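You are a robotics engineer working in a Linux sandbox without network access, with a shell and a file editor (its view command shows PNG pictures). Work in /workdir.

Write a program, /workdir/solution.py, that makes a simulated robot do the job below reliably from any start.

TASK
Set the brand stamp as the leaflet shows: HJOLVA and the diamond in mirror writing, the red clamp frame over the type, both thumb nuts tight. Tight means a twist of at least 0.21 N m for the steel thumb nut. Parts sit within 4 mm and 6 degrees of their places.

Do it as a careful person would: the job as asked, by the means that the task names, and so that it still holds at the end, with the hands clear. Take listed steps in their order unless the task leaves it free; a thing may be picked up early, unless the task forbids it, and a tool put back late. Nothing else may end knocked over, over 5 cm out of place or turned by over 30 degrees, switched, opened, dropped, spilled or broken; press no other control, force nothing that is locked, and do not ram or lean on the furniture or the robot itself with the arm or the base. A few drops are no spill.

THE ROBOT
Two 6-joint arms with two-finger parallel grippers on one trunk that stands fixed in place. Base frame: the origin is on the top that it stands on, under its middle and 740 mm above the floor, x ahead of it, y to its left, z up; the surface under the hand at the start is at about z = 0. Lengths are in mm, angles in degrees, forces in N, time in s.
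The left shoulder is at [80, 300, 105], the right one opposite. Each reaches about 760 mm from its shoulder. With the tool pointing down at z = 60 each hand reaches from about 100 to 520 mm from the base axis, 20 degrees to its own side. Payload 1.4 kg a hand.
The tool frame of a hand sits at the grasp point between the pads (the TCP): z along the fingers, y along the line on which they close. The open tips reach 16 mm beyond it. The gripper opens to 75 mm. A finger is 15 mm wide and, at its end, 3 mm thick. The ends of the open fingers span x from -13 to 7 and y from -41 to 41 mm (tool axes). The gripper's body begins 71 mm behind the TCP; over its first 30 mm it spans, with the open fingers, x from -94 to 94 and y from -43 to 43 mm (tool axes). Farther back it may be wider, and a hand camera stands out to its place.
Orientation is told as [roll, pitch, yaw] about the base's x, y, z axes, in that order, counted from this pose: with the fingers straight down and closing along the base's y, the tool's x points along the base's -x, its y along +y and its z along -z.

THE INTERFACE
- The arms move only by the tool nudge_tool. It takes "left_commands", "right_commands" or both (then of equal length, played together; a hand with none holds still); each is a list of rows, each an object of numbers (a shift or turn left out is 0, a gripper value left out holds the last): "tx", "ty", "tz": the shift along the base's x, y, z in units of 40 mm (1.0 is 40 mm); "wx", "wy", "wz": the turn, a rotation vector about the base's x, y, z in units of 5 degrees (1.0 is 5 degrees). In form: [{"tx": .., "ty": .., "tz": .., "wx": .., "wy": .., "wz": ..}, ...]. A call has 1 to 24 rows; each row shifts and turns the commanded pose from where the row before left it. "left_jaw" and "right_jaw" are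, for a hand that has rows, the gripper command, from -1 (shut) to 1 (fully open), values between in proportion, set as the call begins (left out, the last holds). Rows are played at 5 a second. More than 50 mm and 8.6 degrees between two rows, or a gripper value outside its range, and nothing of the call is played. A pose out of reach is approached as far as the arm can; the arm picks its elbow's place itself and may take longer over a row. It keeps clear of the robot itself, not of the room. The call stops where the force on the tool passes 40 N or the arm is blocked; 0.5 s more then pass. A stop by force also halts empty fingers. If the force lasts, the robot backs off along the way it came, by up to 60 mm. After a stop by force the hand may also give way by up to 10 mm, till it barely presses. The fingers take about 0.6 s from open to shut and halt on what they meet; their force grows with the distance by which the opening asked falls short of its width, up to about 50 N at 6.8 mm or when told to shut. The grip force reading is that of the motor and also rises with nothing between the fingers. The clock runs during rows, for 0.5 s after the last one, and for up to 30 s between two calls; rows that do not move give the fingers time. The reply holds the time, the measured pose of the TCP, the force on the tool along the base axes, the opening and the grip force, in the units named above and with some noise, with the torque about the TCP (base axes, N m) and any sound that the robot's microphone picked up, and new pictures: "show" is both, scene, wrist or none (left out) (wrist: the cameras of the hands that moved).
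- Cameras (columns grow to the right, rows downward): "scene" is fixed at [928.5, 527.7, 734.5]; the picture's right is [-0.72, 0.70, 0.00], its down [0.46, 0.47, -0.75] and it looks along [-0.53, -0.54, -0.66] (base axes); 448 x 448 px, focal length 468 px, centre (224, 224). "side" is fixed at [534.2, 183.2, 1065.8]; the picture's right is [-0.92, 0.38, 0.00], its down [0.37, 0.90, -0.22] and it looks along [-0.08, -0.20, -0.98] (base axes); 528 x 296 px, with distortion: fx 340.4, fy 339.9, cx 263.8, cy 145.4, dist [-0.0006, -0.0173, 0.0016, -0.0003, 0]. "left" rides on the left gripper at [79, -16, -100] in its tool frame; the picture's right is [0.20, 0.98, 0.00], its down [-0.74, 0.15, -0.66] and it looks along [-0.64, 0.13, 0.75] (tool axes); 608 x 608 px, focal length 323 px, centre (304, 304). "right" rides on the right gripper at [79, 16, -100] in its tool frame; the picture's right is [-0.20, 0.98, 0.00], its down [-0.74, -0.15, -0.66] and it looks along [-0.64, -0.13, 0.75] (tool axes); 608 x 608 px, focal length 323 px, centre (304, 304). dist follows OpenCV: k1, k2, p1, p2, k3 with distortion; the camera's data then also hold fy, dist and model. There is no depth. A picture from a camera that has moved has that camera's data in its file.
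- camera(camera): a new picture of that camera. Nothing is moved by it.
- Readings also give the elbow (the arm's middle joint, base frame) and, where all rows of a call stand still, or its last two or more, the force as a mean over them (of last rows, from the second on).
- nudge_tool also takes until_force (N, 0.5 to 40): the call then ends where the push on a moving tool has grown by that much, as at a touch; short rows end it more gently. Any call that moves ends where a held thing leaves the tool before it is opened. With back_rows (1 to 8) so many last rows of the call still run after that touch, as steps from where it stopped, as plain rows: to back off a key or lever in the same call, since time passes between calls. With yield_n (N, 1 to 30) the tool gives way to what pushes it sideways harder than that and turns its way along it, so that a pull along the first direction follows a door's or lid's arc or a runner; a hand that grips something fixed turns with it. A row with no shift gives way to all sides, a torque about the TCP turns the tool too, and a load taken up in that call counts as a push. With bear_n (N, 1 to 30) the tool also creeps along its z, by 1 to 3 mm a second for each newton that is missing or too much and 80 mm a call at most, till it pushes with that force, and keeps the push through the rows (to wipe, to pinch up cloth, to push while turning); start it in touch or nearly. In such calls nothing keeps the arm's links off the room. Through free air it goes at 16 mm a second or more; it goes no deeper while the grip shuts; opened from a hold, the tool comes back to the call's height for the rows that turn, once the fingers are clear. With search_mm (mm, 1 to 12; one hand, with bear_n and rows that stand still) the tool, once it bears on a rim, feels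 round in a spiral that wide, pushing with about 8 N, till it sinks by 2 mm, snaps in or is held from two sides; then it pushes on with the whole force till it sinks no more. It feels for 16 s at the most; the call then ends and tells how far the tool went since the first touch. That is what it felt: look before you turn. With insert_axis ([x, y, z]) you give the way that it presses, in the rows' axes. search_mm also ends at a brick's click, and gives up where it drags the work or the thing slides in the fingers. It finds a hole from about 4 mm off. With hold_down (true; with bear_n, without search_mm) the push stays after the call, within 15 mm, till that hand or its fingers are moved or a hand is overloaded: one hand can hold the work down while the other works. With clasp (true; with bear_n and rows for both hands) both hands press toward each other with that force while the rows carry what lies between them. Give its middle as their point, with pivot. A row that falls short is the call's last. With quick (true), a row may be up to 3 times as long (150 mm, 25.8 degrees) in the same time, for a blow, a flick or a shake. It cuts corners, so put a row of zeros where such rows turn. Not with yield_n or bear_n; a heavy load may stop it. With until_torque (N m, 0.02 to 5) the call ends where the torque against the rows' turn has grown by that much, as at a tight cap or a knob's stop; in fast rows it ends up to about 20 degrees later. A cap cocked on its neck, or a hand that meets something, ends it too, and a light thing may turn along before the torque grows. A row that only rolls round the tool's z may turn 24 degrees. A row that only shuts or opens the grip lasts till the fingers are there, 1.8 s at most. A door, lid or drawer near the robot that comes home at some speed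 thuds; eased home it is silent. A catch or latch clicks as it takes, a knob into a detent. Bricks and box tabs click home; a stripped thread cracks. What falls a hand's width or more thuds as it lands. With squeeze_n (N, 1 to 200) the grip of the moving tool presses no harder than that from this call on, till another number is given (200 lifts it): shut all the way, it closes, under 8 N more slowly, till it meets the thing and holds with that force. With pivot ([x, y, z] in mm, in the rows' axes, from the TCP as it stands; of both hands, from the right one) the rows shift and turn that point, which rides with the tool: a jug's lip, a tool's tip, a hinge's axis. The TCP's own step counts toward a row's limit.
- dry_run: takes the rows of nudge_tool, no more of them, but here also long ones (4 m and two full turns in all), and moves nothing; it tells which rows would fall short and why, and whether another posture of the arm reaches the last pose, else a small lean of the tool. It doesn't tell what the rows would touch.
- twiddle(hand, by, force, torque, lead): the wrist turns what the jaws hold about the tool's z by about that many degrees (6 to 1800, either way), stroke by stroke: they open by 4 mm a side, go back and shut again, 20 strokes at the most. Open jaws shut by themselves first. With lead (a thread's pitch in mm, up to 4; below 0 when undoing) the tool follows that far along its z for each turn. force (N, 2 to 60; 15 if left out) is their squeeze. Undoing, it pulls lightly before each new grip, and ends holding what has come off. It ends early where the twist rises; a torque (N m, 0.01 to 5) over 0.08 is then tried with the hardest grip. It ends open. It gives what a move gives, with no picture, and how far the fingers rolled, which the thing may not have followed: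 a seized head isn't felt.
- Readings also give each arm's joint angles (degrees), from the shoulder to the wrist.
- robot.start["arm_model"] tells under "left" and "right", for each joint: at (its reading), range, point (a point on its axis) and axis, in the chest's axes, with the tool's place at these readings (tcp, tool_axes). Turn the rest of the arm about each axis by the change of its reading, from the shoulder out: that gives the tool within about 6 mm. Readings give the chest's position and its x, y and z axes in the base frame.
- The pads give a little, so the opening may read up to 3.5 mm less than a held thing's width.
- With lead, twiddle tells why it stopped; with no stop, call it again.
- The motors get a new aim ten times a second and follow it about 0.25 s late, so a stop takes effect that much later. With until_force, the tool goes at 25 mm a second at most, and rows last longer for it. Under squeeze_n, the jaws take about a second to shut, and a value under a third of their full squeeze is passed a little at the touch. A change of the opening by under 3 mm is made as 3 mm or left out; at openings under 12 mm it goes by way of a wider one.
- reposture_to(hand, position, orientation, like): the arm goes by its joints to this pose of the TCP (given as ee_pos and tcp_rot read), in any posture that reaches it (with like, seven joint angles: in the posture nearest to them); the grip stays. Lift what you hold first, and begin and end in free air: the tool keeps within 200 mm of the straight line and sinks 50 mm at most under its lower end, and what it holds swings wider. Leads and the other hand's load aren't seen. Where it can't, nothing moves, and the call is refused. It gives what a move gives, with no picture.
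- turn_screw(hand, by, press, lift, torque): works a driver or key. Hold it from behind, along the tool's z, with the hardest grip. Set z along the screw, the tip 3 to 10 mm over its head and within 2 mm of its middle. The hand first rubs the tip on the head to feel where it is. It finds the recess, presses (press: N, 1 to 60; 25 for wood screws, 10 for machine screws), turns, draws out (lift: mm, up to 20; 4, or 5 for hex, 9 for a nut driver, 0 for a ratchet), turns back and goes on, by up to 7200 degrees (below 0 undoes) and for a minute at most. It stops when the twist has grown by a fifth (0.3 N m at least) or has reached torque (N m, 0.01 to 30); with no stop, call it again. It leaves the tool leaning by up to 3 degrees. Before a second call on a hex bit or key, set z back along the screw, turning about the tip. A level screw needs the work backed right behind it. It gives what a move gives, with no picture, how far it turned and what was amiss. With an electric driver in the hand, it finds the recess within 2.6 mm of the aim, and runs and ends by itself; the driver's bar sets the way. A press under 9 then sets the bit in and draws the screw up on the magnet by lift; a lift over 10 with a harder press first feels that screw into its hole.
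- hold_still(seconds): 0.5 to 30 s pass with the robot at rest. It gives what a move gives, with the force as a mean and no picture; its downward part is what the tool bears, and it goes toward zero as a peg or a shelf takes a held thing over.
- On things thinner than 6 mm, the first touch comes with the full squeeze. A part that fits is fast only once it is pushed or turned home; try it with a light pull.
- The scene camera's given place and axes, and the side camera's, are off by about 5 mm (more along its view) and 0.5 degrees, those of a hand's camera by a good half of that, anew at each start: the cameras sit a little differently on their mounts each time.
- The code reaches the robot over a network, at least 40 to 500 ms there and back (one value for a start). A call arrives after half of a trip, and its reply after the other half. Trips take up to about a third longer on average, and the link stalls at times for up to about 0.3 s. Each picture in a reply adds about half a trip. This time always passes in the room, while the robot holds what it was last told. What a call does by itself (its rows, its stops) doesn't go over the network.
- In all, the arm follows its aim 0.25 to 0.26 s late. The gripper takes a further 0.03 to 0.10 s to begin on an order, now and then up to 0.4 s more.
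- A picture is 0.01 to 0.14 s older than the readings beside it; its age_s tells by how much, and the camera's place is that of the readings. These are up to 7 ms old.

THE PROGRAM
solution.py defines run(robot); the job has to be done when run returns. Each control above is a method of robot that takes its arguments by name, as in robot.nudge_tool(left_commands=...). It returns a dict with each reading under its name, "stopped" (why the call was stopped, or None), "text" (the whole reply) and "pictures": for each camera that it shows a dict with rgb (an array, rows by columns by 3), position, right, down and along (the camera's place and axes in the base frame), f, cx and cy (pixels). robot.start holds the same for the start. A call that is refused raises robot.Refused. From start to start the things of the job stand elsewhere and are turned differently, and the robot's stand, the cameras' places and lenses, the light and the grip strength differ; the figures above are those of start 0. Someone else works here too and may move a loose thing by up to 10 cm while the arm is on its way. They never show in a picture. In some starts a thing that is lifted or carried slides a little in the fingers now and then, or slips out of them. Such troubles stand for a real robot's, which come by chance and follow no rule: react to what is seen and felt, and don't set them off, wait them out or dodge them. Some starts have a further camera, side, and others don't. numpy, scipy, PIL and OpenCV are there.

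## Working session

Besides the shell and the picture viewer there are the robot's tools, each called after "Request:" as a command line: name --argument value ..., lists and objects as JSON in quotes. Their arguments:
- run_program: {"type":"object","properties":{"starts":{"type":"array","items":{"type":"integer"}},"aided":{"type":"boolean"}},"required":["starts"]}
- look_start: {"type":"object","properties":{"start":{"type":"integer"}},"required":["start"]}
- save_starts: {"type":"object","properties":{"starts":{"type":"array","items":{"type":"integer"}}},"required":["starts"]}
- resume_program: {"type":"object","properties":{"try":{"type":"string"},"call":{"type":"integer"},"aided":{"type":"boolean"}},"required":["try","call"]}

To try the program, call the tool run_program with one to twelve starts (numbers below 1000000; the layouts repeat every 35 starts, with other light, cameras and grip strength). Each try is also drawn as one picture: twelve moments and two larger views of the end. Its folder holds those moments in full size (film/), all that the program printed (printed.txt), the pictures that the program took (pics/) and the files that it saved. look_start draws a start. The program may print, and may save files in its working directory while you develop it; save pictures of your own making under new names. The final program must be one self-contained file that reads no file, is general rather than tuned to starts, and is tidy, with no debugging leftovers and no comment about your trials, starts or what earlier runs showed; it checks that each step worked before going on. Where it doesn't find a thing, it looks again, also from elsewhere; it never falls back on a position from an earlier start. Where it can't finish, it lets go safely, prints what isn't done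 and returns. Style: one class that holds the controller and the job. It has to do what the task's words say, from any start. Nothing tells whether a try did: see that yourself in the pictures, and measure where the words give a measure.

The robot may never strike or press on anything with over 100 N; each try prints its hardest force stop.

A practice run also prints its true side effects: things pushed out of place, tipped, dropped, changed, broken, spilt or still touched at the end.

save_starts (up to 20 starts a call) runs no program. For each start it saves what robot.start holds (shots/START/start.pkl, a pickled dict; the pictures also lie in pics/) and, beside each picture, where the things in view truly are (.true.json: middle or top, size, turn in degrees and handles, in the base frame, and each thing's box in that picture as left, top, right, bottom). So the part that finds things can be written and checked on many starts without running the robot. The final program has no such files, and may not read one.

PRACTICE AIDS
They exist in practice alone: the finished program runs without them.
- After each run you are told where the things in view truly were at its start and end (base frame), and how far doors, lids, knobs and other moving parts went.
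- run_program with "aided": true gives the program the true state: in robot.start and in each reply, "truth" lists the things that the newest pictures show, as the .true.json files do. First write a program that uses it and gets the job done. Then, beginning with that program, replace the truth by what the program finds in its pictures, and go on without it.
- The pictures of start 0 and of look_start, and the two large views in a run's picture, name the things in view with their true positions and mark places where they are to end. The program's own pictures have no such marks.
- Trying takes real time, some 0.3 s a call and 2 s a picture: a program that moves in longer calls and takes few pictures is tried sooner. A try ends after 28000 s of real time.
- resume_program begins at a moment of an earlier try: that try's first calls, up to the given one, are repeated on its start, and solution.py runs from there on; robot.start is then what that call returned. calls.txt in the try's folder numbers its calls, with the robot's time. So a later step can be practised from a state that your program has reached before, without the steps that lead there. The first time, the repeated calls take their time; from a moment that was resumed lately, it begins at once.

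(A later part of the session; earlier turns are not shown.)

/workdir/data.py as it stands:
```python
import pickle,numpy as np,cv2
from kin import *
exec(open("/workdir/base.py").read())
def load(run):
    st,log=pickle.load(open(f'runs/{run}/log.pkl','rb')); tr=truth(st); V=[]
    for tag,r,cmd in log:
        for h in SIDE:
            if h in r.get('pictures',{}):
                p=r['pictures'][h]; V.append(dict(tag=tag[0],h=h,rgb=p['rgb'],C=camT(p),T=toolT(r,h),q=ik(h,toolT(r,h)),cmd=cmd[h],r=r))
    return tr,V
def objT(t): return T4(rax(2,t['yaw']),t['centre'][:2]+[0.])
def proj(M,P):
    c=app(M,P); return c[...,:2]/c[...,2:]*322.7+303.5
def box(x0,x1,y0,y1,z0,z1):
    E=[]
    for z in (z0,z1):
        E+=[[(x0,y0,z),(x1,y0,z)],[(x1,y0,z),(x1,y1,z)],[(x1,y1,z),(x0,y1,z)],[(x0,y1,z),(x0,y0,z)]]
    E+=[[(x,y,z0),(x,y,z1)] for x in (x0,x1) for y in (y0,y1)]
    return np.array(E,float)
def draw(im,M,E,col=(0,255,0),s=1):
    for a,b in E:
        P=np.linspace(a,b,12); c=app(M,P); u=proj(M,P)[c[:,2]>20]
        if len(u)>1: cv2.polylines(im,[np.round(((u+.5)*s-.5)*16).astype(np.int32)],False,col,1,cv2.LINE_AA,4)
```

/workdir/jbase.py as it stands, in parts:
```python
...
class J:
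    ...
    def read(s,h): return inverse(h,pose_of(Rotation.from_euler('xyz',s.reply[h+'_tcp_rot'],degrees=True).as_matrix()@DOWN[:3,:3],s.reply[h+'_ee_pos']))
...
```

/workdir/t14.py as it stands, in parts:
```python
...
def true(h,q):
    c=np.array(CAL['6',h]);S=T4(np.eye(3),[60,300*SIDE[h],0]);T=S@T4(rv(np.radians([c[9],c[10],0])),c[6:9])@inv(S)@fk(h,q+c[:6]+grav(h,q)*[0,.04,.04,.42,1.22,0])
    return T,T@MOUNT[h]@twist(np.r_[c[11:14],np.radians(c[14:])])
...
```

```bash
cd /workdir && for f in e5 e6 e7; do echo "---- $f"; cat $f.py; done; echo; cat tab.py; python3 tab.py; cat m.py mont.py
```

```text
---- e5
import pickle
CAL={'left': [0.19, 0.12, -0.21, 1.23, -1.09, -2.4, 6.57, 3.62, -1.23, 0.05, -0.51, -2.49, -2.6, 4.5, 0.04, 0.08, 0.13], 'right': [-0.46, 0.06, 0.15, -1.95, 1.25, 2.0, -5.55, -2.39, 1.98, -0.21, -0.63, -0.16, -1.69, 2.48, 0.05, -0.1, -0.07]}
np.set_printoptions(precision=2,suppress=True,linewidth=170)
class J:
    def __init__(s,robot):
        s.robot=robot;s.reply=robot.start;s.cal={h:np.array(c) for h,c in CAL.items()};s.aim={};s.lean={h:np.zeros(6) for h in SIDE};s.load={h:0 for h in SIDE};s.goal={}
    def read(s,h): return inverse(h,pose_of(Rotation.from_euler('xyz',s.reply[h+'_tcp_rot'],degrees=True).as_matrix()@DOWN[:3,:3],s.reply[h+'_ee_pos']))
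    def q(s,h):
        q=s.read(h);return q+BEND*own_weight(h,q)-PLAY*np.tanh((s.aim[h]-q)/.3)
    def tool(s,h): return true_tool(h,s.q(h),s.cal[h])
    def joints(s,h,T): return inverse(h,inv(foot_error(h,s.cal[h]))@T)-s.cal[h][:6]
    def sync(s,h,q=None):
        q=s.read(h) if q is None else q;T=forward(h,q)
        s.reply=s.robot.reposture_to(hand=h,position=T[:3,3].tolist(),orientation=Rotation.from_matrix(T[:3,:3]@DOWN[:3,:3].T).as_euler('xyz',degrees=True).tolist())
        s.aim[h]=q;s.goal[h]=s.q(h);s.lean[h]=np.zeros(6)
    def play(s,h,aims,grip=None,show=None,**kw):
        T=forward(h,np.vstack([s.aim[h],aims]));d=np.c_[np.diff(T[:,:3,3],axis=0)/40,untwist(T[1:]@inv(T[:-1]))[:,3:]/5]
        if grip is not None: kw[h+'_jaw']=grip/37.5-1
        for i in range(0,len(d),24):
            if show and i+24>=len(d): kw['show']=show
            s.reply=s.robot.nudge_tool(**{h+'_commands':[dict(zip(('tx','ty','tz','wx','wy','wz'),r)) for r in d[i:i+24].tolist()]},**kw)
            s.aim[h]=aims[min(i+23,len(d)-1)]
            if s.reply['stopped']: print('STOP',s.reply['stopped']);break
    def aimfor(s,h,q,lean,force=(0,0,0)):
        w=own_weight(h,q)
        return q-(BEND+DROOP)*w+lean*(FRICTION+PLAY+FRICTION_BY_LOAD*np.abs(w))+aim_for_force(h,q,np.asarray(force,float)+[0,0,s.load[h]])
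    def glide(s,h,Q,force=(0,0,0),rest=1,**kw):
        assert leeway(Q).min()>-50,Q
        L=[];l=s.lean[h]
        for dq in np.diff(np.vstack([s.goal[h],Q]),axis=0): l=np.clip(l+dq/.15,-1,1);L.append(l)
        A=s.aimfor(h,Q,np.array(L),force);s.lean[h]=l;s.goal[h]=Q[-1]
        s.play(h,np.vstack([A]+[A[-1]]*rest),**kw)
    def move(s,h,q,**kw):
        q0=s.goal[h];T=forward(h,np.linspace(q0,q,20));st=untwist(inv(T[:-1])@T[1:]);n=int(max(norm(st[:,:3]).max()*19/26,norm(st[:,3:]).max()*19/5))+2
        t=np.linspace(0,1,n+1)[1:,None];t=t-.3*np.sin(2*np.pi*t)/(2*np.pi);s.glide(h,q0+t*(q-q0),**kw)
    def line(s,h,T,step=6,**kw):
        T0=true_tool(h,s.goal[h],s.cal[h]);d=untwist(inv(T0)@T);s.glide(h,s.joints(h,between(T0,T,int(max(norm(d[:3]),norm(d[3:])*3)/step)+1)),**kw)
    def miss(s,h):
        T=true_tool(h,s.goal[h],s.cal[h]);A=s.tool(h);return np.r_[(A-T)[:3,3],untwist(A@inv(T))[3:]]
    def settle(s,h,tol=.8,n=8,v=False):
        for k in range(n):
            m=s.miss(h)
            if v: print('   settle',k,m,s.goal[h]-s.q(h))
            if norm(m[:2])<tol and abs(m[2])<2*tol and norm(m[3:])<tol: return
            e=s.goal[h]-s.q(h);off=np.abs(e)>[.08,.2,.2,.15,.2,.3];sg=np.sign(e)
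            base=s.aimfor(h,s.goal[h],sg);same=sg==np.sign(s.aim[h]-s.read(h))
            new=np.where(same,sg*np.maximum(sg*s.aim[h]+np.clip(np.abs(e)*.7,.12,3),sg*base-.4),base-.15*sg)
            s.lean[h]=np.where(off,sg,s.lean[h]);s.play(h,np.array([np.where(off,new,s.aim[h])]*2))
        if v: print('   settle end',s.miss(h))
    def say(s,h,tag,F=None):
        r=s.reply;T=s.tool(h) if F is None else F(s.tool(h))
        print('%-8s'%tag,'%.0f'%r['t'],untwist(T),'miss',s.miss(h)[:3].round(1),'F',r[h+'_ft_force'],'w',r[h+'_width'],r[h+'_gripper_force'])
    def truth(s):
        r=s.robot.camera(camera='side');return {t['name'].replace('letter ','').replace(' type',''):t for t in r['truth']}
def grasp(flip,lean,z=26,x=0): return shift(x,0,z)@turn(2,180*flip)@DOWN@turn(1,-lean)@shift(3,0,-5)
def best(j,h,poses,leans=(0,-10,10,-20,20,-30,30,40),z=26):
    for lean in leans:
        for flip in (0,1):
            G=grasp(flip,lean,z)
            if all(leeway(j.joints(h,shift(z=dz)@P@G))>3 for P in poses for dz in (0,50)): print('grasp',flip,lean);return G
    raise RuntimeError('no grasp')
C=planar(380.5,50,-90)
def run(robot):
    j=J(robot)
    for h in SIDE: j.sync(h)
    j.move('right',np.array([-10,-15,105,70,0,0.]))
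    h='left'
    for name,P,x in (('v',planar(295,182,155),-30),('o',planar(292,436,149),15),('h',planar(494,80,-2),60)):
        S=C@shift(x,0,10);G=best(j,h,[P,S]);rel=lambda T:inv(C)@T@inv(G)
        j.move(h,j.joints(h,shift(z=55)@P@G),grip=50);j.settle(h,v=True)
        j.line(h,P@G);j.settle(h,v=True);j.say(h,'pre',lambda T:inv(P)@T@inv(G))
        j.play(h,np.array([j.aim[h]]*5),grip=0);j.say(h,'shut',lambda T:inv(P)@T@inv(G))
        j.line(h,shift(z=55)@P@G,rest=4);j.say(h,'lifted',lambda T:inv(P)@T@inv(G));print(j.goal[h]-j.q(h),aim_for_force(h,j.goal[h],[0,0,1.]))
        j.move(h,j.joints(h,shift(z=50)@S@G),rest=4);j.say(h,'above',rel)
        w=-1
        def B(y,z,th): return C@shift(x,w*(17.3+y),18+z)@turn(0,-w*th)@shift(0,-w*17,0)@G
        j.line(h,B(-3.5,6,6));j.settle(h,v=True);j.say(h,'hover',rel);j.play(h,np.array([j.aim[h]]),show='wrist')
        j.line(h,B(-3.5,-5,6),step=2);j.say(h,'down',rel)
        j.glide(h,j.goal[h][None],force=[0,0,-2]);j.say(h,'press',rel)
        j.line(h,B(0,-5,6),step=1,force=[0,0,-2]);j.say(h,'wall',rel)
        f=C[:3,1]*w
        j.glide(h,j.goal[h][None],force=f*1.5+[0,0,-2]);j.say(h,'push',rel)
        j.line(h,B(0,-8,0),step=2,force=f*1.5+[0,0,-2]);j.say(h,'upright',rel)
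        j.glide(h,j.goal[h][None],force=[0,0,-4],show='wrist');j.say(h,'press',rel)
        j.glide(h,j.goal[h][None]);j.say(h,'relax',rel)
        j.play(h,np.array([j.aim[h]]*3),grip=38);j.say(h,'open',rel)
        j.line(h,shift(z=55)@S@G,show='wrist');print(j.truth().get(name))
---- e6
def run(robot):
    j=J(robot)
    for h in SIDE: j.sync(h)
    h='left'
    P=planar(136,90,-92);S=C@shift(0,0,18);G=best(j,h,[P,S],z=12.5,leans=(0,));rel=lambda T:inv(C)@T@inv(G)
    j.move(h,j.joints(h,shift(z=55)@P@G),grip=75,show='wrist');j.settle(h)
    j.line(h,P@G);j.settle(h);j.say(h,'pre',lambda T:inv(P)@T@inv(G))
    j.play(h,np.array([j.aim[h]]*5),grip=0);j.say(h,'shut',lambda T:inv(P)@T@inv(G))
    j.line(h,shift(z=85)@P@G,rest=4);j.say(h,'lifted',lambda T:inv(P)@T@inv(G));print(j.goal[h]-j.q(h),aim_for_force(h,j.goal[h],[0,0,1.]))
    j.load[h]=2.5
    j.move(h,j.joints(h,shift(z=60)@S@G),rest=4);j.say(h,'above',rel)
    w=-1
    def B(y,z,th,x=0): return C@shift(x,w*y,z)@turn(0,-w*th)@G
    j.line(h,B(4,54,10));j.settle(h,v=True);j.say(h,'hover',rel);j.play(h,np.array([j.aim[h]]),show='wrist')
    j.line(h,B(4,42,10),step=2);j.say(h,'down',rel)
    f=-C[:3,1]*w
    j.line(h,B(0,41,10),step=1,force=[0,0,-1]);j.say(h,'wall',rel)
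    j.glide(h,j.goal[h][None],force=f*1.5+[0,0,-2],show='wrist');j.say(h,'push',rel)
    j.line(h,B(0,37,0),step=2,force=f*.5+[0,0,-2],show='wrist');j.say(h,'level',rel)
    for k in range(3):
        if rel(j.tool(h))[2,3]<35: break
        a=np.linspace(0,4*np.pi,20);A=j.aimfor(h,j.goal[h],0,[0,0,-5])
        j.play(h,np.array([A+aim_for_force(h,j.goal[h],[(k+1)*np.cos(t),(k+1)*np.sin(t),0]) for t in a]+[A]));j.say(h,'wiggle',rel)
    j.line(h,B(0,18,0),step=2,force=[0,0,-3],show='wrist');j.say(h,'down',rel)
    j.glide(h,j.goal[h][None]);j.load[h]=0
    j.play(h,np.array([j.aim[h]]*3),grip=70);j.say(h,'open',rel)
    j.line(h,shift(z=70)@S@G,show='wrist');print(j.truth().get('clamp frame'))
    # nut
    P=planar(482,158,0);S=C@shift(-120,0,0)
    for a in (-45,0,-90,-20):
        G=turn(2,a)@shift(0,0,17.5)@DOWN
        print(a,j.joints(h,P@G),j.joints(h,shift(z=45)@P@G))
    G=turn(2,-45)@shift(0,0,17.5)@DOWN
    j.move(h,j.joints(h,shift(z=45)@P@G),grip=50,show='wrist');j.settle(h)
    j.line(h,P@G);j.settle(h,n=4);j.say(h,'pre',lambda T:inv(P)@T@inv(G))
    j.play(h,np.array([j.aim[h]]*5),grip=0);j.say(h,'shut',lambda T:inv(P)@T@inv(G))
    j.line(h,shift(z=55)@P@G,rest=4);j.say(h,'lifted',lambda T:inv(P)@T@inv(G))
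    S=S@turn(2,90);rel=lambda T:inv(S)@T@inv(G)
    j.move(h,j.joints(h,shift(z=60)@S@G));j.line(h,shift(z=44)@S@G);j.settle(h,v=True,tol=.6);j.say(h,'hover',rel);j.play(h,np.array([j.aim[h]]),show='wrist')
    j.line(h,shift(z=38)@S@G,step=1.5);j.say(h,'down',rel)
    j.glide(h,j.goal[h][None],force=[0,0,-3],show='wrist');j.say(h,'press',rel);print(j.reply['text'][-300:])
    for k in range(2):
        a=np.linspace(0,4*np.pi,20);A=j.aimfor(h,j.goal[h],0,[0,0,-5])
        j.play(h,np.array([A+aim_for_force(h,j.goal[h],[(k+1)*np.cos(t),(k+1)*np.sin(t),0]) for t in a]+[A]));j.say(h,'wiggle',rel)
    j.glide(h,j.goal[h][None],force=[0,0,-2],show='wrist');j.say(h,'press',rel)
    print([t for t in robot.camera(camera='side')['truth'] if 'nut' in t['name']])
    j.reply=robot.twiddle(hand=h,by=360,force=20,torque=.3,lead=1.25);print(j.reply['text']);j.say(h,'twiddle',rel)
    print([t for t in robot.camera(camera='left')['truth'] if 'nut' in t['name']])
---- e7
def run(robot):
    j=J(robot)
    for h in SIDE: j.sync(h)
    j.move('right',np.array([-10,-15,105,70,0,0.]))
    h='left'
    P=planar(136,90,-92);S=C@shift(0,0,18);G=best(j,h,[P,S],z=12.5,leans=(0,));rel=lambda T:inv(C)@T@inv(G)
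    j.move(h,j.joints(h,shift(z=55)@P@G),grip=75);j.settle(h,n=2)
    j.line(h,P@G);j.settle(h,n=3)
    j.play(h,np.array([j.aim[h]]*5),grip=0)
    j.line(h,shift(z=85)@P@G);j.load[h]=2
    j.move(h,j.joints(h,shift(z=50)@S@G));j.line(h,shift(z=27)@S@G);j.settle(h);j.line(h,S@G,step=2);j.say(h,'frame',rel);j.load[h]=0
    j.play(h,np.array([j.aim[h]]*3),grip=70);j.line(h,shift(z=70)@S@G)
    P=planar(482,158,0);S=C@shift(-120,0,0)@turn(2,90)
    G=turn(2,-45)@shift(0,0,17.5)@DOWN
    for k in range(3):
        j.move(h,j.joints(h,shift(z=45)@P@G),grip=50);j.settle(h,n=2)
        j.line(h,P@G);j.settle(h,n=4);j.say(h,'pre',lambda T:inv(P)@T@inv(G))
        j.play(h,np.array([j.aim[h]]*5),grip=0);j.say(h,'shut',lambda T:inv(P)@T@inv(G))
        j.line(h,shift(z=55)@P@G,rest=4);j.say(h,'lifted',lambda T:inv(P)@T@inv(G))
        if j.reply[h+'_width']>20 and not j.reply['stopped']: break
        j.sync(h)
    rel=lambda T:inv(S)@T@inv(G)
    j.move(h,j.joints(h,shift(z=60)@S@G));j.line(h,shift(z=44)@S@G);j.settle(h,tol=.8);j.say(h,'hover',rel)
    j.line(h,shift(z=34)@S@G,step=1.5);j.say(h,'down',rel)
    S=C@shift(-120,0,0);z=34.5
    def P(a,z): return S@turn(2,a)@shift(0,0,z+17.5)@DOWN
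    a0,a1=130,-40
    def arc(a,b,z0,z1,n): return j.joints(h,P(np.linspace(a,b,n+1)[1:],np.linspace(z0,z1,n+1)[1:]))
    cur=yaw_of(inv(S)@j.tool(h)@DOWN)
    nut=lambda:[(t['foot_top_z'],t['yaw']) for t in robot.camera(camera='left')['truth'] if 'nut' in t['name'] and t['centre'][2]>20]
    rel=lambda T:inv(S)@T@inv(shift(0,0,17.5)@DOWN)
    j.glide(h,arc(cur,a1,z,z,14),force=[0,0,-3]);cur=a1;print(nut())
    for k in range(22):
        j.play(h,np.array([j.aim[h]]*1),grip=38)
        j.glide(h,arc(cur,a0,z,z,22),grip=38);j.settle(h,tol=1.3,n=2);m=j.miss(h)[:3]
        j.play(h,np.array([j.aim[h]]*4),grip=0,squeeze_n=12);w=j.reply[h+'_width'],j.reply[h+'_gripper_force']
        j.glide(h,arc(a0,a1,z,z-.5,23),until_torque=.25)
        r=j.reply;print(k,'%.0f'%r['t'],m,w,untwist(rel(j.tool(h))),'T',r[h+'_ft_torque'],'lag %.2f'%(j.aim[h]-j.read(h))[5],nut() if k%2==0 or k>9 else '');z=max(z-.5,27);cur=a1
        if r['stopped']: print(r['text'][-300:]);break
    print(robot.hold_still(seconds=1)[h+'_ft_torque'],nut())

import json,pickle,glob
for s in range(35):
    T={}
    d=pickle.load(open(f'shots/{s}/start.pkl','rb'))
    P=d['pictures']
    th=json.load(open(f'shots/{s}/pics/000_scene.true.json'))['things']
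    print('---',s,list(P), 'scene',P['scene']['position'],P['scene']['f'],P['scene']['rgb'].shape,'side',P['side']['position'] if 'side' in P else None,'L',d['left_ee_pos'],'R',d['right_ee_pos'], P['left']['f'], P['left']['rgb'].shape)
    print('   ','; '.join(f"{t['name'].replace('letter ','').replace(' type','').replace('steel thumb ','').replace('stamp ','').replace('clamp ','')} {','.join(str(int(x)) for x in t['centre'][:2])} {int(t['yaw'])}"+('' if t['tilt']==0 else f" tilt{t['tilt']}") for t in th))
--- 0 ['scene', 'right', 'left', 'side'] scene [928.5 527.7 734.5] 468.1 (448, 448, 3) side [ 534.2  183.2 1065.8] L [397.9, 292.9, 113.4] R [389.0, -219.8, 121.8] 322.7 (608, 608, 3)
    chase 644,-152 -10; diamond 263,-133 11; a 594,17 -3; v 550,146 -149; l 37,-141 -72; o 656,87 -126; j 403,-183 174; h 367,-99 -84; frame 368,87 -1; nut 474,-45 -89; nut 80,0 -148; leaflet 411,-351 -177
--- 1 ['scene', 'right', 'left', 'side'] scene [-382.  -876.9  824. ] 615.4 (448, 448, 3) side [ 137.8  -52.5 1087.5] L [396.5, 292.5, 112.7] R [398.3, -294.7, 121.1] 322.7 (608, 608, 3)
    chase 382,43 -90; diamond 333,-362 -162; a 447,-221 70; v 373,314 -141; l 193,-100 11; o 266,228 29; j 478,-9 32; h 422,411 -152; frame 138,94 3; nut 395,253 80; nut 229,13 83; trial roll 690,-500 -130; leaflet 657,20 -88
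--- 2 ['scene', 'right', 'left', 'side'] scene [555.8 516.1 922.3] 506.9 (448, 448, 3) side [  10.  -164.  1058.1] L [396.7, 292.9, 104.8] R [398.5, -293.7, 123.2] 322.7 (608, 608, 3)
    chase 394,69 -104; diamond 522,-272 -174; a 396,-156 30; v 308,320 -150; l 270,-275 -60; o 514,51 23; j 161,38 -109; h 374,277 160; frame 270,1 91; nut 416,389 24; nut 340,-169 -106; leaflet 649,109 -90; trial roll 690,-500 -130
--- 3 ['scene', 'right', 'left', 'side'] scene [957.6 361.1 765.3] 522.7 (448, 448, 3) side [356.  240.3 985.8] L [398.9, 293.1, 112.8] R [387.1, -220.1, 122.5] 322.7 (608, 608, 3)
    chase 659,14 0; diamond 438,-39 -40; a 359,-159 90; v 565,-192 90; l 189,-114 -115; o 522,-119 -151; j 152,-2 7; h 477,-205 80; frame 247,93 -170; nut 474,20 103; nut 274,-27 -165; leaflet 444,-352 -177
--- 4 ['scene', 'right', 'left', 'side'] scene [-213.4 -508.6  703.2] 450.9 (448, 448, 3) side [  33.9  194.2 1062.8] L [398.2, 293.6, 113.3] R [398.0, -294.6, 121.6] 322.7 (608, 608, 3)
    chase 323,69 -96; diamond 480,-113 -116; a 131,-28 92; v 450,219 147; l 257,-133 89; o 344,479 -51; j 447,-4 53; h 160,365 -56; frame 215,100 -90; nut 427,149 -117; nut 333,-118 -60; leaflet 591,145 -89; trial roll 640,-450 -130
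--- 5 ['scene', 'right', 'left', 'side'] scene [569.8 623.2 799. ] 463.5 (448, 448, 3) side [ 108.4   29.6 1037.4] L [265.5, 468.5, 113.0] R [399.0, -294.2, 121.4] 322.7 (608, 608, 3)
    chase 397,107 -94; diamond 315,-132 168; a 450,-196 150; v 355,469 71; l 425,-137 -71; o 436,357 73; j 233,-108 64; h 480,292 -14; frame 212,207 116; nut 238,404 -88; nut 304,-33 86; trial roll 690,-400 -130
--- 6 ['scene', 'right', 'left', 'side'] scene [  61.1 -541.3  816.9] 576.5 (448, 448, 3) side [ 107.7  134.6 1067.6] L [397.1, 293.5, 112.7] R [397.5, -293.4, 121.3] 322.7 (608, 608, 3)
    chase 380,50 -90; diamond 266,-260 -70; a 434,-257 130; v 295,182 155; l 332,-306 -96; o 292,436 149; j 429,-143 175; h 494,80 -2; frame 136,90 -92; nut 482,158 -22; nut 229,-32 117; leaflet 638,63 -93; trial roll 690,-500 -130
--- 7 ['scene', 'right', 'left', 'side'] scene [ -75.3 -373.2  927.6] 539.6 (448, 448, 3) side [ 279.   197.4 1109. ] L [198.8, 521.5, 112.5] R [398.3, -293.9, 122.1] 322.7 (608, 608, 3)
    chase 401,241 -92; diamond 184,120 176; a 165,-92 -175; v 156,412 -150; l 238,-41 81; o 403,502 108; j 399,-111 102; h 459,495 151; frame 292,221 -87; nut 310,416 151; nut 222,243 -174; trial roll 690,-350 -130
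--- 8 ['scene', 'right', 'left', 'side'] scene [-93.9 633.7 824.8] 455.4 (448, 448, 3) side [  57.3  -70.3 1082. ] L [398.2, 292.9, 109.4] R [399.2, -294.0, 121.6] 322.7 (608, 608, 3)
    chase 170,29 -110; diamond 311,-224 126; a 498,-282 153; v 279,365 -102; l 400,-141 47; o 168,391 -48; j 373,-218 118; h 341,220 59; frame 362,42 -72; nut 371,362 -112; nut 180,-241 77; leaflet 638,96 -85; trial roll 690,-500 -130
--- 9 ['scene', 'right', 'left', 'side'] scene [ 589.9 -444.1  785.2] 405.5 (448, 448, 3) side [  90.7   46.  1033.3] L [398.3, 293.4, 115.1] R [398.0, -293.5, 122.6] 322.7 (608, 608, 3)
    chase 387,56 89; diamond 173,-14 66; a 301,-131 -129; v 321,408 102; l 463,-101 73; o 479,7 -153; j 174,-120 -47; h 497,156 72; frame 190,224 91; nut 300,66 53; nut 493,-185 107; leaflet 649,97 -92; trial roll 690,-500 -130
--- 10 ['scene', 'right', 'left', 'side'] scene [ 743.7 -369.9  829.5] 531.8 (448, 448, 3) side [  82.  -333.3 1263.3] L [387.0, 220.4, 123.3] R [398.4, -294.3, 122.0] 322.7 (608, 608, 3)
    chase 306,83 -10; diamond 609,161 -134; a 491,114 -154; v 123,-9 56; l 662,88 -136; o 406,-121 29; j 467,197 -175; h 113,86 -18; frame 376,-34 -1; nut 297,187 -18; nut 461,-179 -131; leaflet 478,340 -4
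--- 11 ['scene', 'right', 'left', 'side'] scene [-251.2  669.3 1101.6] 615.4 (448, 448, 3) side [   4.7 -110.1  993.7] L [398.3, 293.3, 114.4] R [397.9, -293.0, 122.1] 322.7 (608, 608, 3)
    chase 412,20 81; diamond 268,-130 -153; a 420,-251 -48; v 388,377 148; l 328,-228 -140; o 386,252 -37; j 198,-81 153; h 462,270 -6; frame 273,122 -95; nut 172,323 74; nut 157,8 116; leaflet 614,17 -86; trial roll 690,-500 -130
--- 12 ['scene', 'right', 'left', 'side'] scene [-695.5 -201.9  920.8] 615.4 (448, 448, 3) side [  79.2  186.5 1082.3] L [398.2, 294.1, 125.4] R [306.0, -294.2, 124.7] 322.7 (608, 608, 3)
    chase 406,97 -138; diamond 269,-71 -34; a 248,183 84; v 587,144 -123; l 500,57 -156; o 452,355 117; j 184,246 55; h 605,234 -83; frame 320,147 -137; nut 450,272 88; nut 162,-63 -169; trial roll 276,-488 -175; leaflet 577,-84 -137
--- 13 ['scene', 'right', 'left', 'side'] scene [-132.5 -262.   845.2] 556.9 (448, 448, 3) side [ 400.1 -147.8 1344.1] L [397.1, 292.6, 112.8] R [399.2, -293.8, 121.3] 322.7 (608, 608, 3)
    chase 366,59 -97; diamond 313,-233 -176; a 448,-149 -150; v 181,286 50; l 173,-8 124; o 423,265 -25; j 364,-136 -10; h 370,352 -95; frame 246,47 -89; nut 321,269 -19; nut 106,-82 164; leaflet 629,107 -98
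--- 14 ['scene', 'right', 'left', 'side'] scene [-612.2 -219.5  805. ] 615.4 (448, 448, 3) side [ 313.4  304.3 1010.5] L [397.6, 294.3, 112.7] R [398.7, -293.3, 121.5] 322.7 (608, 608, 3)
    chase 462,139 -141; diamond 245,262 -119; a 252,-26 -87; v 501,359 -82; l 159,3 63; o 312,237 71; j 333,-84 -28; h 611,134 -2; frame 362,188 -133; nut 380,396 -130; nut 238,-158 80; leaflet 665,-37 -133
--- 15 ['scene', 'right', 'left', 'side'] scene [ 330.6 1159.7 1101.6] 615.4 (448, 448, 3) side [ 132.8  286.4 1114.8] L [398.3, 292.8, 110.3] R [398.8, -293.9, 121.4] 322.7 (608, 608, 3)
    chase 402,132 -139; diamond 393,-150 107; a 185,207 53; v 518,394 -41; l 194,76 -125; o 288,205 -74; j 244,19 -49; h 666,320 54; frame 423,464 -112; nut 571,156 -14; nut 295,-17 125; trial roll 276,-488 -175; leaflet 634,-16 -128
--- 16 ['scene', 'right', 'left', 'side'] scene [582.1 486.1 815.6] 491.8 (448, 448, 3) side [ 44.6 -54.7 982.9] L [398.5, 293.1, 117.5] R [398.6, -293.8, 124.9] 322.7 (608, 608, 3)
    chase 370,32 94; diamond 476,-67 41; a 471,7 28; v 332,288 -40; l 489,107 -52; o 127,239 -13; j 340,-212 41; h 422,315 -128; frame 251,63 -87; nut 161,341 -25; nut 182,-78 -22; leaflet 643,61 -92; trial roll 690,-500 -130
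--- 17 ['scene', 'right', 'left', 'side'] scene [ 640.5 -518.3  759.8] 541.8 (448, 448, 3) side [-43.8  -7.7 957.9] L [398.3, 292.3, 113.2] R [398.4, -293.2, 121.2] 322.7 (608, 608, 3)
    chase 391,23 -86; diamond 113,0 -107; a 297,-324 159; v 411,305 -108; l 144,-244 -93; o 209,193 -109; j 374,-295 -141; h 206,-7 158; frame 279,102 -93; nut 504,207 77; nut 490,52 62; leaflet 649,-24 -91; trial roll 690,-500 -130
--- 18 ['scene', 'right', 'left', 'side'] scene [988.1 372.7 740.6] 413.6 (448, 448, 3) side [332.7 381.2 970. ] L [398.1, 293.6, 122.2] R [387.7, -219.7, 121.9] 322.7 (608, 608, 3)
    chase 400,-69 -177; diamond 197,-14 -97; a 449,-167 19; v 641,20 111; l 156,-72 61; o 627,-172 38; j 396,-224 73; h 689,-93 -18; frame 348,164 -150; nut 573,103 3; nut 350,-162 154; leaflet 396,-359 180
--- 19 ['scene', 'right', 'left', 'side'] scene [ 668.8 -383.6  792. ] 504.6 (448, 448, 3) side [  90.2  -58.4 1026.2] L [395.2, 293.4, 118.1] R [399.0, -293.1, 121.2] 322.7 (608, 608, 3)
    chase 371,111 -100; diamond 472,-65 154; a 542,-155 -75; v 169,265 -69; l 403,-145 94; o 273,273 170; j 305,-179 112; h 476,158 178; frame 205,73 -73; nut 325,450 -112; nut 107,-88 19; leaflet 618,127 -90; trial roll 690,-450 -130
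--- 20 ['scene', 'right', 'left', 'side'] scene [-461.7 -792.  1308.3] 615.4 (448, 448, 3) side [ 70.4  -4.8 996.6] L [397.9, 293.3, 113.1] R [398.8, -293.4, 121.1] 322.7 (608, 608, 3)
    chase 390,14 -86; diamond 478,16 37; a 313,-232 53; v 399,394 -70; l 195,-160 -29; o 341,333 31; j 305,-150 158; h 431,214 131; frame 247,226 -175; nut 471,102 -83; nut 390,-238 -25; leaflet 638,41 -85; trial roll 690,-500 -130
--- 21 ['scene', 'right', 'left', 'side'] scene [-118.6 -338.6  877. ] 517.9 (448, 448, 3) side [ 360.8  379.7 1375.7] L [397.0, 293.0, 116.9] R [397.1, -293.4, 123.6] 322.7 (608, 608, 3)
    chase 386,114 89; diamond 482,-33 -142; a 407,-101 -54; v 251,335 -22; l 380,-160 -52; o 436,434 148; j 227,-189 -8; h 328,425 -133; frame 181,92 -107; nut 456,367 -156; nut 297,99 -140; leaflet 636,115 -88; trial roll 690,-450 -130
--- 22 ['scene', 'right', 'left', 'side'] scene [  99.7 -421.1  851.3] 484.2 (448, 448, 3) side [ 461.    78.6 1007.9] L [398.8, 292.4, 112.3] R [398.7, -294.2, 121.0] 322.7 (608, 608, 3)
    chase 367,104 90; diamond 593,-95 -28; a 268,-54 131; v 196,169 -4; l 297,-137 35; o 213,356 -95; j 460,131 -19; h 159,263 -53; frame 277,156 -90; nut 364,307 -50; nut 185,25 117; leaflet 652,178 -88; trial roll 690,-400 -130
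--- 23 ['scene', 'right', 'left', 'side'] scene [1051.   661.   994.2] 615.4 (448, 448, 3) side [426.4 198.5 996.1] L [397.8, 293.3, 116.2] R [299.9, -242.3, 124.8] 322.7 (608, 608, 3)
    chase 470,-158 -167; diamond 337,-55 22; a 525,104 -49; v 711,42 129; l 203,-61 75; o 489,-44 166; j 208,64 -48; h 377,122 38; frame 447,25 -180; nut 701,-141 -57; nut 244,-149 168; leaflet 454,-353 -177; trial roll -100,-390 140
--- 24 ['scene', 'right', 'left', 'side'] scene [-140.4 -383.8  815.1] 486.0 (448, 448, 3) side [ 120.8  111.9 1042.5] L [396.7, 293.1, 112.4] R [398.1, -293.7, 120.7] 322.7 (608, 608, 3)
    chase 441,222 -77; diamond 234,-15 -7; a 396,-350 57; v 374,-62 -28; l 309,-76 -119; o 298,198 -178; j 493,-71 89; h 441,1 117; frame 343,-195 8; nut 273,411 -142; nut 267,-353 -162; leaflet 648,45 -94
--- 25 ['scene', 'right', 'left', 'side'] scene [  -12.1 -1044.8  1368.6] 615.4 (448, 448, 3) side [ -23.4  227.2 1369. ] L [398.5, 293.4, 113.6] R [398.5, -293.7, 121.2] 322.7 (608, 608, 3)
    chase 394,94 -85; diamond 345,-319 -12; a 316,-133 144; v 258,154 103; l 498,111 -82; o 322,366 -32; j 314,-221 -54; h 261,412 -98; frame 210,-28 102; nut 478,374 23; nut 434,-98 32; leaflet 649,32 -88; trial roll 690,-500 -130
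--- 26 ['scene', 'right', 'left', 'side'] scene [-281.1  319.9  672.7] 505.4 (448, 448, 3) side [ 103.4 -357.4 1389.3] L [306.0, 293.1, 124.9] R [397.9, -293.1, 122.4] 322.7 (608, 608, 3)
    chase 400,37 132; diamond 329,-9 -125; a 480,-214 -152; v 179,-51 85; l 612,-351 -21; o 59,129 -18; j 407,-209 94; h 219,84 90; frame 380,-328 -52; nut 148,39 -30; nut 586,-184 -117; leaflet 573,127 -49
--- 27 ['scene', 'right', 'left', 'side'] scene [-282.8 1261.6 1143. ] 615.4 (448, 448, 3) side [-107.7   84.8 1017.8] L [398.5, 293.2, 113.3] R [397.4, -294.4, 122.1] 322.7 (608, 608, 3)
    chase 330,50 -90; diamond 438,-5 -104; a 396,-245 -11; v 183,288 -123; l 475,107 -29; o 92,18 54; j 104,-167 -102; h 293,261 -177; frame 219,16 -78; nut 312,394 9; nut 236,-354 -93; leaflet 610,138 -89; trial roll 640,-500 -130
--- 28 ['scene', 'right', 'left', 'side'] scene [ 647.7  700.9 1045.5] 615.4 (448, 448, 3) side [-25.  -39.7 994.1] L [398.0, 294.2, 109.0] R [398.1, -294.2, 125.4] 322.7 (608, 608, 3)
    chase 363,50 -84; diamond 207,-125 60; a 330,-172 55; v 459,39 158; l 316,-277 124; o 328,273 107; j 155,4 23; h 457,116 -174; frame 265,50 -90; nut 185,160 -137; nut 485,-201 -82; leaflet 609,62 -88; trial roll 690,-500 -130
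--- 29 ['scene', 'right', 'left', 'side'] scene [-1026.3   -92.5  1064.7] 615.4 (448, 448, 3) side [ 514.7  250.1 1436. ] L [398.1, 293.0, 113.1] R [398.7, -293.9, 121.3] 322.7 (608, 608, 3)
    chase 438,115 -134; diamond 161,225 18; a 427,-30 108; v 495,13 -77; l 245,137 -167; o 681,208 -24; j 251,-20 152; h 592,156 42; frame 409,368 -169; nut 542,307 -87; nut 287,-121 -36; trial roll 276,-488 -175; leaflet 653,-38 -139
--- 30 ['scene', 'right', 'left', 'side'] scene [-274.3 -190.8  720.2] 556.6 (448, 448, 3) side [ 317.4  519.4 1353. ] L [398.4, 293.0, 124.1] R [306.1, -294.1, 125.4] 322.7 (608, 608, 3)
    chase 491,56 -124; diamond 261,-4 -167; a 304,-56 149; v 645,199 -12; l 206,69 117; o 537,390 -138; j 151,-19 0; h 313,268 -28; frame 375,153 -118; nut 314,400 -27; nut 209,-90 -12; trial roll 276,-488 -175; leaflet 566,-155 -135
--- 31 ['scene', 'right', 'left', 'side'] scene [-419.6  893.4 1338.4] 615.4 (448, 448, 3) side [ 109.    35.5 1039.3] L [397.0, 293.2, 112.3] R [398.7, -293.6, 121.2] 322.7 (608, 608, 3)
    chase 406,71 -90; diamond 348,-362 49; a 529,-185 -59; v 314,296 131; l 236,-135 28; o 151,192 -84; j 170,-217 -9; h 492,196 133; frame 276,44 -101; nut 170,54 163; nut 138,-134 -58; leaflet 640,75 -91; trial roll 690,-500 -130
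--- 32 ['scene', 'right', 'left', 'side'] scene [1244.9  178.5  622.2] 508.5 (448, 448, 3) side [ 321.3  258.8 1019.8] L [397.6, 293.3, 113.2] R [388.6, -220.1, 121.6] 322.7 (608, 608, 3)
    chase 404,-84 -169; diamond 181,-223 -41; a 322,-198 38; v 535,208 -173; l 472,147 -37; o 748,-2 2; j 197,-144 -103; h 644,-176 122; frame 452,30 180; nut 799,131 37; nut 222,158 -15; leaflet 455,-356 -178
--- 33 ['scene', 'right', 'left', 'side'] scene [-138.6 -402.4  856.6] 537.0 (448, 448, 3) side [  62.3  182.7 1013.3] L [396.5, 293.6, 109.8] R [398.2, -293.1, 121.1] 322.7 (608, 608, 3)
    chase 371,27 -92; diamond 311,-310 -140; a 149,-66 177; v 469,112 41; l 466,-109 -76; o 381,226 -75; j 207,-123 168; h 467,267 -138; frame 232,119 -95; nut 420,322 -82; nut 280,-124 41; leaflet 624,47 -85; trial roll 690,-500 -130
--- 34 ['scene', 'right', 'left', 'side'] scene [1108.9  445.4  633.3] 372.4 (448, 448, 3) side [ 350.   214.5 1078.6] L [397.0, 293.1, 113.4] R [387.7, -220.1, 122.0] 322.7 (608, 608, 3)
    chase 468,-94 -174; diamond 277,-245 -9; a 137,-32 86; v 588,-191 -37; l 124,-116 -98; o 676,-93 -76; j 370,179 14; h 598,107 135; frame 505,24 176; nut 466,152 122; nut 242,128 -18; leaflet 571,-342 -178
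import sys,cv2
from mont import mont
# m.py out cols scale files...
out,cols,sc=sys.argv[1],int(sys.argv[2]),float(sys.argv[3])
ims=[]
for f in sys.argv[4:]:
    im=cv2.imread(f); im=cv2.resize(im,None,fx=sc,fy=sc,interpolation=cv2.INTER_CUBIC if sc>1 else cv2.INTER_AREA)
    cv2.putText(im,f.split('/')[-1][:-4],(5,18),0,0.55,(0,255,255),2); ims.append(im)
cv2.imwrite(out,mont(ims,cols))
import sys,pickle,cv2,numpy as np
def mont(ims,cols,size=None):
    if size: ims=[cv2.resize(i,size,interpolation=cv2.INTER_AREA) for i in ims]
    h=max(i.shape[0] for i in ims); w=max(i.shape[1] for i in ims)
    rows=(len(ims)+cols-1)//cols
    out=np.zeros((rows*h,cols*w,3),np.uint8)
    for k,i in enumerate(ims):
        out[k//cols*h:k//cols*h+i.shape[0],k%cols*w:k%cols*w+i.shape[1]]=i
    return out
if __name__=='__main__':
    cam=sys.argv[1]; ss=[int(x) for x in sys.argv[2].split(',')]
    ims=[]
    for s in ss:
        im=pickle.load(open(f'shots/{s}/start.pkl','rb'))['pictures'][cam]['rgb'][:,:,::-1].copy()
        cv2.putText(im,str(s),(5,20),0,0.7,(0,255,255),2); ims.append(im)
    cv2.imwrite(sys.argv[3],mont(ims,int(sys.argv[4])))
```

```bash
cd /workdir && ls runs shots/6 shots/6/pics; cat prep.py prep2.py; python3 - <<'E'
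import pickle,json
d=pickle.load(open('shots/6/start.pkl','rb'))
for k,v in d.items():
    if k=='pictures':
        for c,p in v.items(): print(c,{a:(b if a!='rgb' else b.shape) for a,b in p.items()})
    elif k in('text','arm_model'): pass
    else: print(k,v)
print(open('shots/6/pics/000_scene.true.json').read()[:2500])
E
```

```text
runs:
003_start7
004_start6
005_start41
005_start6
006_start16
006_start25
006_start6
007_start6
008_start6
009_start6
010_start6
011_start6
012_start6

shots/6:
pics
start.pkl

shots/6/pics:
000_left.json
000_left.png
000_left.true.json
000_right.json
000_right.png
000_right.true.json
000_scene.json
000_scene.png
000_scene.true.json
000_side.json
000_side.png
000_side.true.json
from data import *
from fit import *
from mont import mont
from scipy.optimize import least_squares
np.set_printoptions(precision=2,suppress=True,linewidth=170)
NAMES=['diamond','a','v','l','o','j','h'];WID=dict(zip(NAMES,(18,29,26,22,28,20,25)))
def balance(rgb,C,free):
    uv=np.mgrid[4:608:8,4:608:8].reshape(2,-1).T;d=np.c_[(uv-CX)/F,np.ones(len(uv))]@C[:3,:3].T
    p=C[:3,3]-d*C[2,3]/np.minimum(d[:,2:],-1e-3);ok=free[uv[:,1],uv[:,0]]&(p[:,0]>0)&(p[:,0]<530)&(np.abs(p[:,1])<500)
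    px=rgb[uv[ok,1],uv[ok,0]].astype(float);px=px[px.min(1)>.75*np.percentile(px.min(1),80)]
    return cv2.GaussianBlur(rgb.astype(np.float32),(0,0),.6)*(COL[0]/np.median(px,0)).astype(np.float32)
def coarse(img,sh,M,free,rng=6,n=17,blur=3,step=8,roll=True):
    E=edges(sh,M,(),free,step=step,gap=1);k=E['a']!=E['b'];E={n:E[n][k] for n in 'Pnab'}
    if k.sum()<10: return M
    sm=cv2.GaussianBlur(img,(0,0),blur);gx,gy=cv2.Sobel(sm,-1,1,0)/8,cv2.Sobel(sm,-1,0,1)/8
    d=COL[E['b']]-COL[E['a']];d/=np.linalg.norm(d,axis=1)[:,None]
    a=np.linspace(-rng,rng,n);W=np.radians(np.stack(np.meshgrid(a,a,a if roll else [0]),-1).reshape(-1,3))
    u=proj(app(M,E['P'])@rv(W).transpose(0,2,1)).astype(np.float32)
    g=[(cv2.remap(a,u[...,0],u[...,1],cv2.INTER_LINEAR)*d).sum(-1) for a in (gx,gy)]
    sc=np.tanh((g[0]*E['n'][:,0]+g[1]*E['n'][:,1])/10).mean(1)
    return T4(rv(W[sc.argmax()]),[0,0,0])@M
RUNS=('006_start6','006_start16','006_start25')
def camof(h,q,x): return fk(h,q+x[:6])@MOUNT[h]@twist(x[6:12]*[1,1,1,.0175,.0175,.0175])
from data import *
from fit import handmask
from mont import mont
from scipy.optimize import least_squares
exec(open('/workdir/vis.py').read())
np.set_printoptions(precision=2,suppress=True,linewidth=170)
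NM={'diamond':'diamond','a':'A','v':'V','l':'L','o':'O','j':'J','h':'H','chase':'chase','frame':'frame','nut1':'nut 1','nut2':'nut 2'}
def camof(h,q,x): return fk(h,q+x[:6])@MOUNT[h]@twist(x[6:12]*[1,1,1,.0175,.0175,.0175])
def align(img,scene,free,rng=4,n=17,blur=2.5):
    P=[];N=[];D=[]
    for k,(sh,M) in enumerate(scene):
        p,nn,a,b=visible_edges(sh,M,free,scene[:k]+scene[k+1:],step=8,gap=1);s=a!=b;P.append(app(M,p[s]));N.append(nn[s]);D.append(CONTRAST[a[s],b[s]])
    P,N,D=map(np.vstack,(P,N,D))
    if len(P)<10: return np.eye(4)
    if len(P)>300: i=np.linspace(0,len(P)-1,300).astype(int);P,N,D=P[i],N[i],D[i]
    sm=cv2.GaussianBlur(img,(0,0),blur);gx,gy=cv2.Sobel(sm,-1,1,0)/8,cv2.Sobel(sm,-1,0,1)/8
    a=np.linspace(-rng,rng,n);W=np.radians(np.stack(np.meshgrid(a,a,a[::2]),-1).reshape(-1,3))
    u=project(P@rv(W).transpose(0,2,1));sc=np.tanh(sum((lookup(g,u)*D).sum(-1)*N[:,k] for k,g in enumerate((gx,gy)))/6).mean(1)
    return T4(rv(W[sc.argmax()]),[0,0,0])
def showf(img,fits,sc=2):
    im=cv2.resize(np.clip(img,0,255).astype(np.uint8)[:,:,::-1],None,fx=sc,fy=sc,interpolation=cv2.INTER_CUBIC)
    for f in fits:
        for u,w in zip(project(app(f.pose,f.points)),f.weights):
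            cv2.circle(im,tuple(np.round(((u+.5)*sc-.5)*16).astype(int)),12,(0,255,0) if w else (255,0,255),-1,cv2.LINE_AA,4)
    return im
def soften(f,shape):
    """measurement covariance in the part's twist"""
    eye=inv(f.pose)[:3,3]-shape.middle;d=norm(eye);r=eye/d
    C=np.linalg.inv(f.info/(1+f.count/60)+np.diag([1e-3]*3+[1e-1]*3))*.5
    C[:3,:3]+=np.outer(r,r)*(d*d/FOCAL*.15/min(shape.radius,60))**2+np.eye(3)*(d/FOCAL*.2)**2
    return np.linalg.cholesky(np.linalg.inv(C)).T
stopped None
t 0.0
left_ee_pos [397.1, 293.5, 112.7]
left_tcp_rot [-0.9, 0.7, 0.4]
left_ft_force [-0.3, 0.7, -0.5]
left_ft_torque [0.06, -0.02, 0.03]
left_width 75.0
left_gripper_force 0.1
left_joint angles [0.6, 25.1, 0.0, 76.8, 78.8, 89.1, 1.0]
left_elbow [192.2, 298.9, 344.1]
right_ee_pos [397.5, -293.4, 121.3]
right_tcp_rot [0.9, 1.2, -0.4]
right_ft_force [0.7, -0.5, 0.9]
right_ft_torque [0.03, -0.01, 0.0]
right_width 75.0
right_gripper_force 0.0
right_joint angles [0.6, 25.9, 0.0, 73.8, 81.6, 89.1, 1.0]
right_elbow [194.9, -299.0, 343.1]
chest position [0.1, -0.2, 104.9]
chest axes [[1.0, 0.0, 0.0], [0.0, 1.0, 0.0], [0.0, 0.0, 1.0]]
scene {'position': array([  61.1, -541.3,  816.9]), 'right': array([ 0.8985, -0.4389,  0.    ]), 'down': array([-0.3403, -0.6967, -0.6315]), 'along': array([ 0.2772,  0.5674, -0.7754]), 'f': 576.5, 'cx': 224.0, 'cy': 224.0, 'age_s': 0.035, 'rgb': (448, 448, 3)}
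right {'position': array([ 320.4, -278.6,  223. ]), 'right': array([0.2108, 0.9774, 0.0104]), 'down': array([ 0.751 , -0.1687,  0.6384]), 'along': array([ 0.6257, -0.1267, -0.7697]), 'f': 322.7, 'cx': 304.0, 'cy': 304.0, 'age_s': 0.056, 'rgb': (608, 608, 3)}
left {'position': array([318.4, 278.5, 213.9]), 'right': array([-0.2103,  0.9776, -0.012 ]), 'down': array([0.7452, 0.1682, 0.6453]), 'along': array([ 0.6329,  0.1268, -0.7638]), 'f': 322.7, 'cx': 304.0, 'cy': 304.0, 'age_s': 0.049, 'rgb': (608, 608, 3)}
side {'position': array([ 107.7,  134.6, 1067.6]), 'right': array([-0.5187, -0.855 ,  0.    ]), 'down': array([-0.842 ,  0.5108, -0.1737]), 'along': array([ 0.1485, -0.0901, -0.9848]), 'f': 293.1, 'cx': 263.8, 'cy': 145.4, 'fy': 292.6, 'dist': array([-0.0006, -0.0173,  0.0016, -0.0003,  0.    ]), 'model': 'radial', 'age_s': 0.03, 'rgb': (296, 528, 3)}
{"time_s": 0.0, "things": [{"name": "stamp chase", "centre": [380.0, 50.0, 20.0], "size": [284.0, 76.0, 39.0], "yaw": -90.0, "tilt": 0, "foot_top_z": [0.0, 39.0], "box": [193, 155, 272, 281]}, {"name": "diamond type", "centre": [266.0, -260.0, 18.0], "size": [18.0, 34.0, 36.0], "yaw": -70.0, "tilt": 0, "foot_top_z": [0.0, 36.0], "box": [258, 369, 282, 400]}, {"name": "letter a type", "centre": [434.0, -257.0, 18.0], "size": [29.0, 34.0, 36.0], "yaw": 130.0, "tilt": 0, "foot_top_z": [0.0, 36.0], "box": [351, 321, 379, 354]}, {"name": "letter v type", "centre": [295.0, 182.0, 18.0], "size": [26.0, 34.0, 36.0], "yaw": 155.0, "tilt": 0, "foot_top_z": [0.0, 36.0], "box": [165, 167, 180, 191]}, {"name": "letter l type", "centre": [332.0, -306.0, 18.0], "size": [22.0, 34.0, 36.0], "yaw": -96.0, "tilt": 0, "foot_top_z": [0.0, 36.0], "box": [310, 378, 338, 407]}, {"name": "letter o type", "centre": [292.0, 436.0, 18.0], "size":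 [28.0, 34.0, 36.0], "yaw": 149.0, "tilt": 0, "foot_top_z": [0.0, 36.0], "box": [117, 91, 135, 112]}, {"name": "letter j type", "centre": [429.0, -143.0, 18.0], "size": [20.0, 34.0, 36.0], "yaw": 175.0, "tilt": 0, "foot_top_z": [0.0, 36.0], "box": [318, 283, 333, 294]}, {"name": "letter h type", "centre": [494.0, 80.0, 18.0], "size": [25.0, 34.0, 36.0], "yaw": -2.0, "tilt": 0, "foot_top_z": [0.0, 36.0], "box": [280, 168, 300, 193]}, {"name": "clamp frame", "centre": [136.0, 90.0, 5.0], "size": [272.0, 54.0, 9.0], "yaw": -92.0, "tilt": 0, "foot_top_z": [0.0, 9.0], "box": [74, 188, 149, 315]}, {"name": "steel thumb nut", "centre": [482.0, 158.0, 6.0], "size": [28.0, 28.0, 12.0], "yaw": -22.0, "tilt": 0, "foot_top_z": [0.0, 12.0], "box": [258, 153, 272, 167]}, {"name": "steel thumb nut", "centre": [229.0, -32.0, 6.0], "size": [28.0, 28.0, 12.0], "yaw": 117.0, "tilt": 0, "foot_top_z": [0.0, 12.0], "box": [177, 270, 192, 288]}, {"name": "leaflet", "centre": [638.0, 63.0, 133.0], "size": [420.0, 193.0, 265.0], "yaw": -93.0, "tilt": 0, "foot_top_z": [0.0, 265.0], "box": [268, 0, 448, 211]}, {"name": "trial roll", "centre": [690.0, -500.0, 49.0], "size": [104.0, 104.0, 98.0], "yaw": -130.0, "tilt": 0, "foot_top_z": [0.0, 98.0]}]}
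```

View /workdir/start0/pics/000_scene.png

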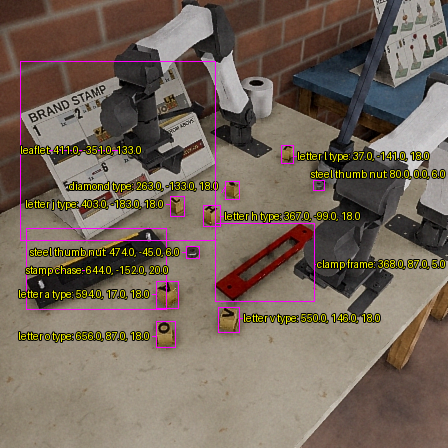

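```bash
cd /workdir && rm -f v/a.png; python3 m.py v/a.png 4 0.62 shots/{0,9,12,17}/pics/000_right.png shots/{10,14,20,28}/pics/000_left.png; cat data.py; python3 - <<'E'
import pickle
a=pickle.load(open('/workdir/all.pkl','rb'));c=pickle.load(open('/workdir/cams.pkl','rb'))
def d(x,k=0):
    if isinstance(x,dict): return {a:d(b,k+1) for a,b in list(x.items())[:(2 if k==0 else 12)]} if k<3 else 'dict'
    if isinstance(x,(list,tuple)): return [len(x),d(x[0],k+1)] if len(x) else []
    return getattr(x,'shape',x)
print(d(a));print(d(c))
E
```

```text
import pickle,numpy as np,cv2
from kin import *
exec(open("/workdir/base.py").read())
def load(run):
    st,log=pickle.load(open(f'runs/{run}/log.pkl','rb')); tr=truth(st); V=[]
    for tag,r,cmd in log:
        for h in SIDE:
            if h in r.get('pictures',{}):
                p=r['pictures'][h]; V.append(dict(tag=tag[0],h=h,rgb=p['rgb'],C=camT(p),T=toolT(r,h),q=ik(h,toolT(r,h)),cmd=cmd[h],r=r))
    return tr,V
def objT(t): return T4(rax(2,t['yaw']),t['centre'][:2]+[0.])
def proj(M,P):
    c=app(M,P); return c[...,:2]/c[...,2:]*322.7+303.5
def box(x0,x1,y0,y1,z0,z1):
    E=[]
    for z in (z0,z1):
        E+=[[(x0,y0,z),(x1,y0,z)],[(x1,y0,z),(x1,y1,z)],[(x1,y1,z),(x0,y1,z)],[(x0,y1,z),(x0,y0,z)]]
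    E+=[[(x,y,z0),(x,y,z1)] for x in (x0,x1) for y in (y0,y1)]
    return np.array(E,float)
def draw(im,M,E,col=(0,255,0),s=1):
    for a,b in E:
        P=np.linspace(a,b,12); c=app(M,P); u=proj(M,P)[c[:,2]>20]
        if len(u)>1: cv2.polylines(im,[np.round(((u+.5)*s-.5)*16).astype(np.int32)],False,col,1,cv2.LINE_AA,4)
{'006_start6': [2, {'chase': 'dict', 'diamond': 'dict', 'a': 'dict', 'v': 'dict', 'l': 'dict', 'o': 'dict', 'j': 'dict', 'h': 'dict', 'frame': 'dict', 'nut1': 'dict', 'nut2': 'dict', 'leaflet': 'dict'}], '006_start16': [2, {'chase': 'dict', 'diamond': 'dict', 'a': 'dict', 'v': 'dict', 'l': 'dict', 'o': 'dict', 'j': 'dict', 'h': 'dict', 'frame': 'dict', 'nut1': 'dict', 'nut2': 'dict', 'leaflet': 'dict'}]}
{'006_start6': [60, {'h': 'left', 'q': (6,), 'cmd': (6,), 'C': (4, 4), 'T': (4, 4), 'C2': (4, 4), 'H': (6, 6), 'n': 3}], '006_start16': [57, {'h': 'left', 'q': (6,), 'cmd': (6,), 'C': (4, 4), 'T': (4, 4), 'C2': (4, 4), 'H': (6, 6), 'n': 5}]}
```

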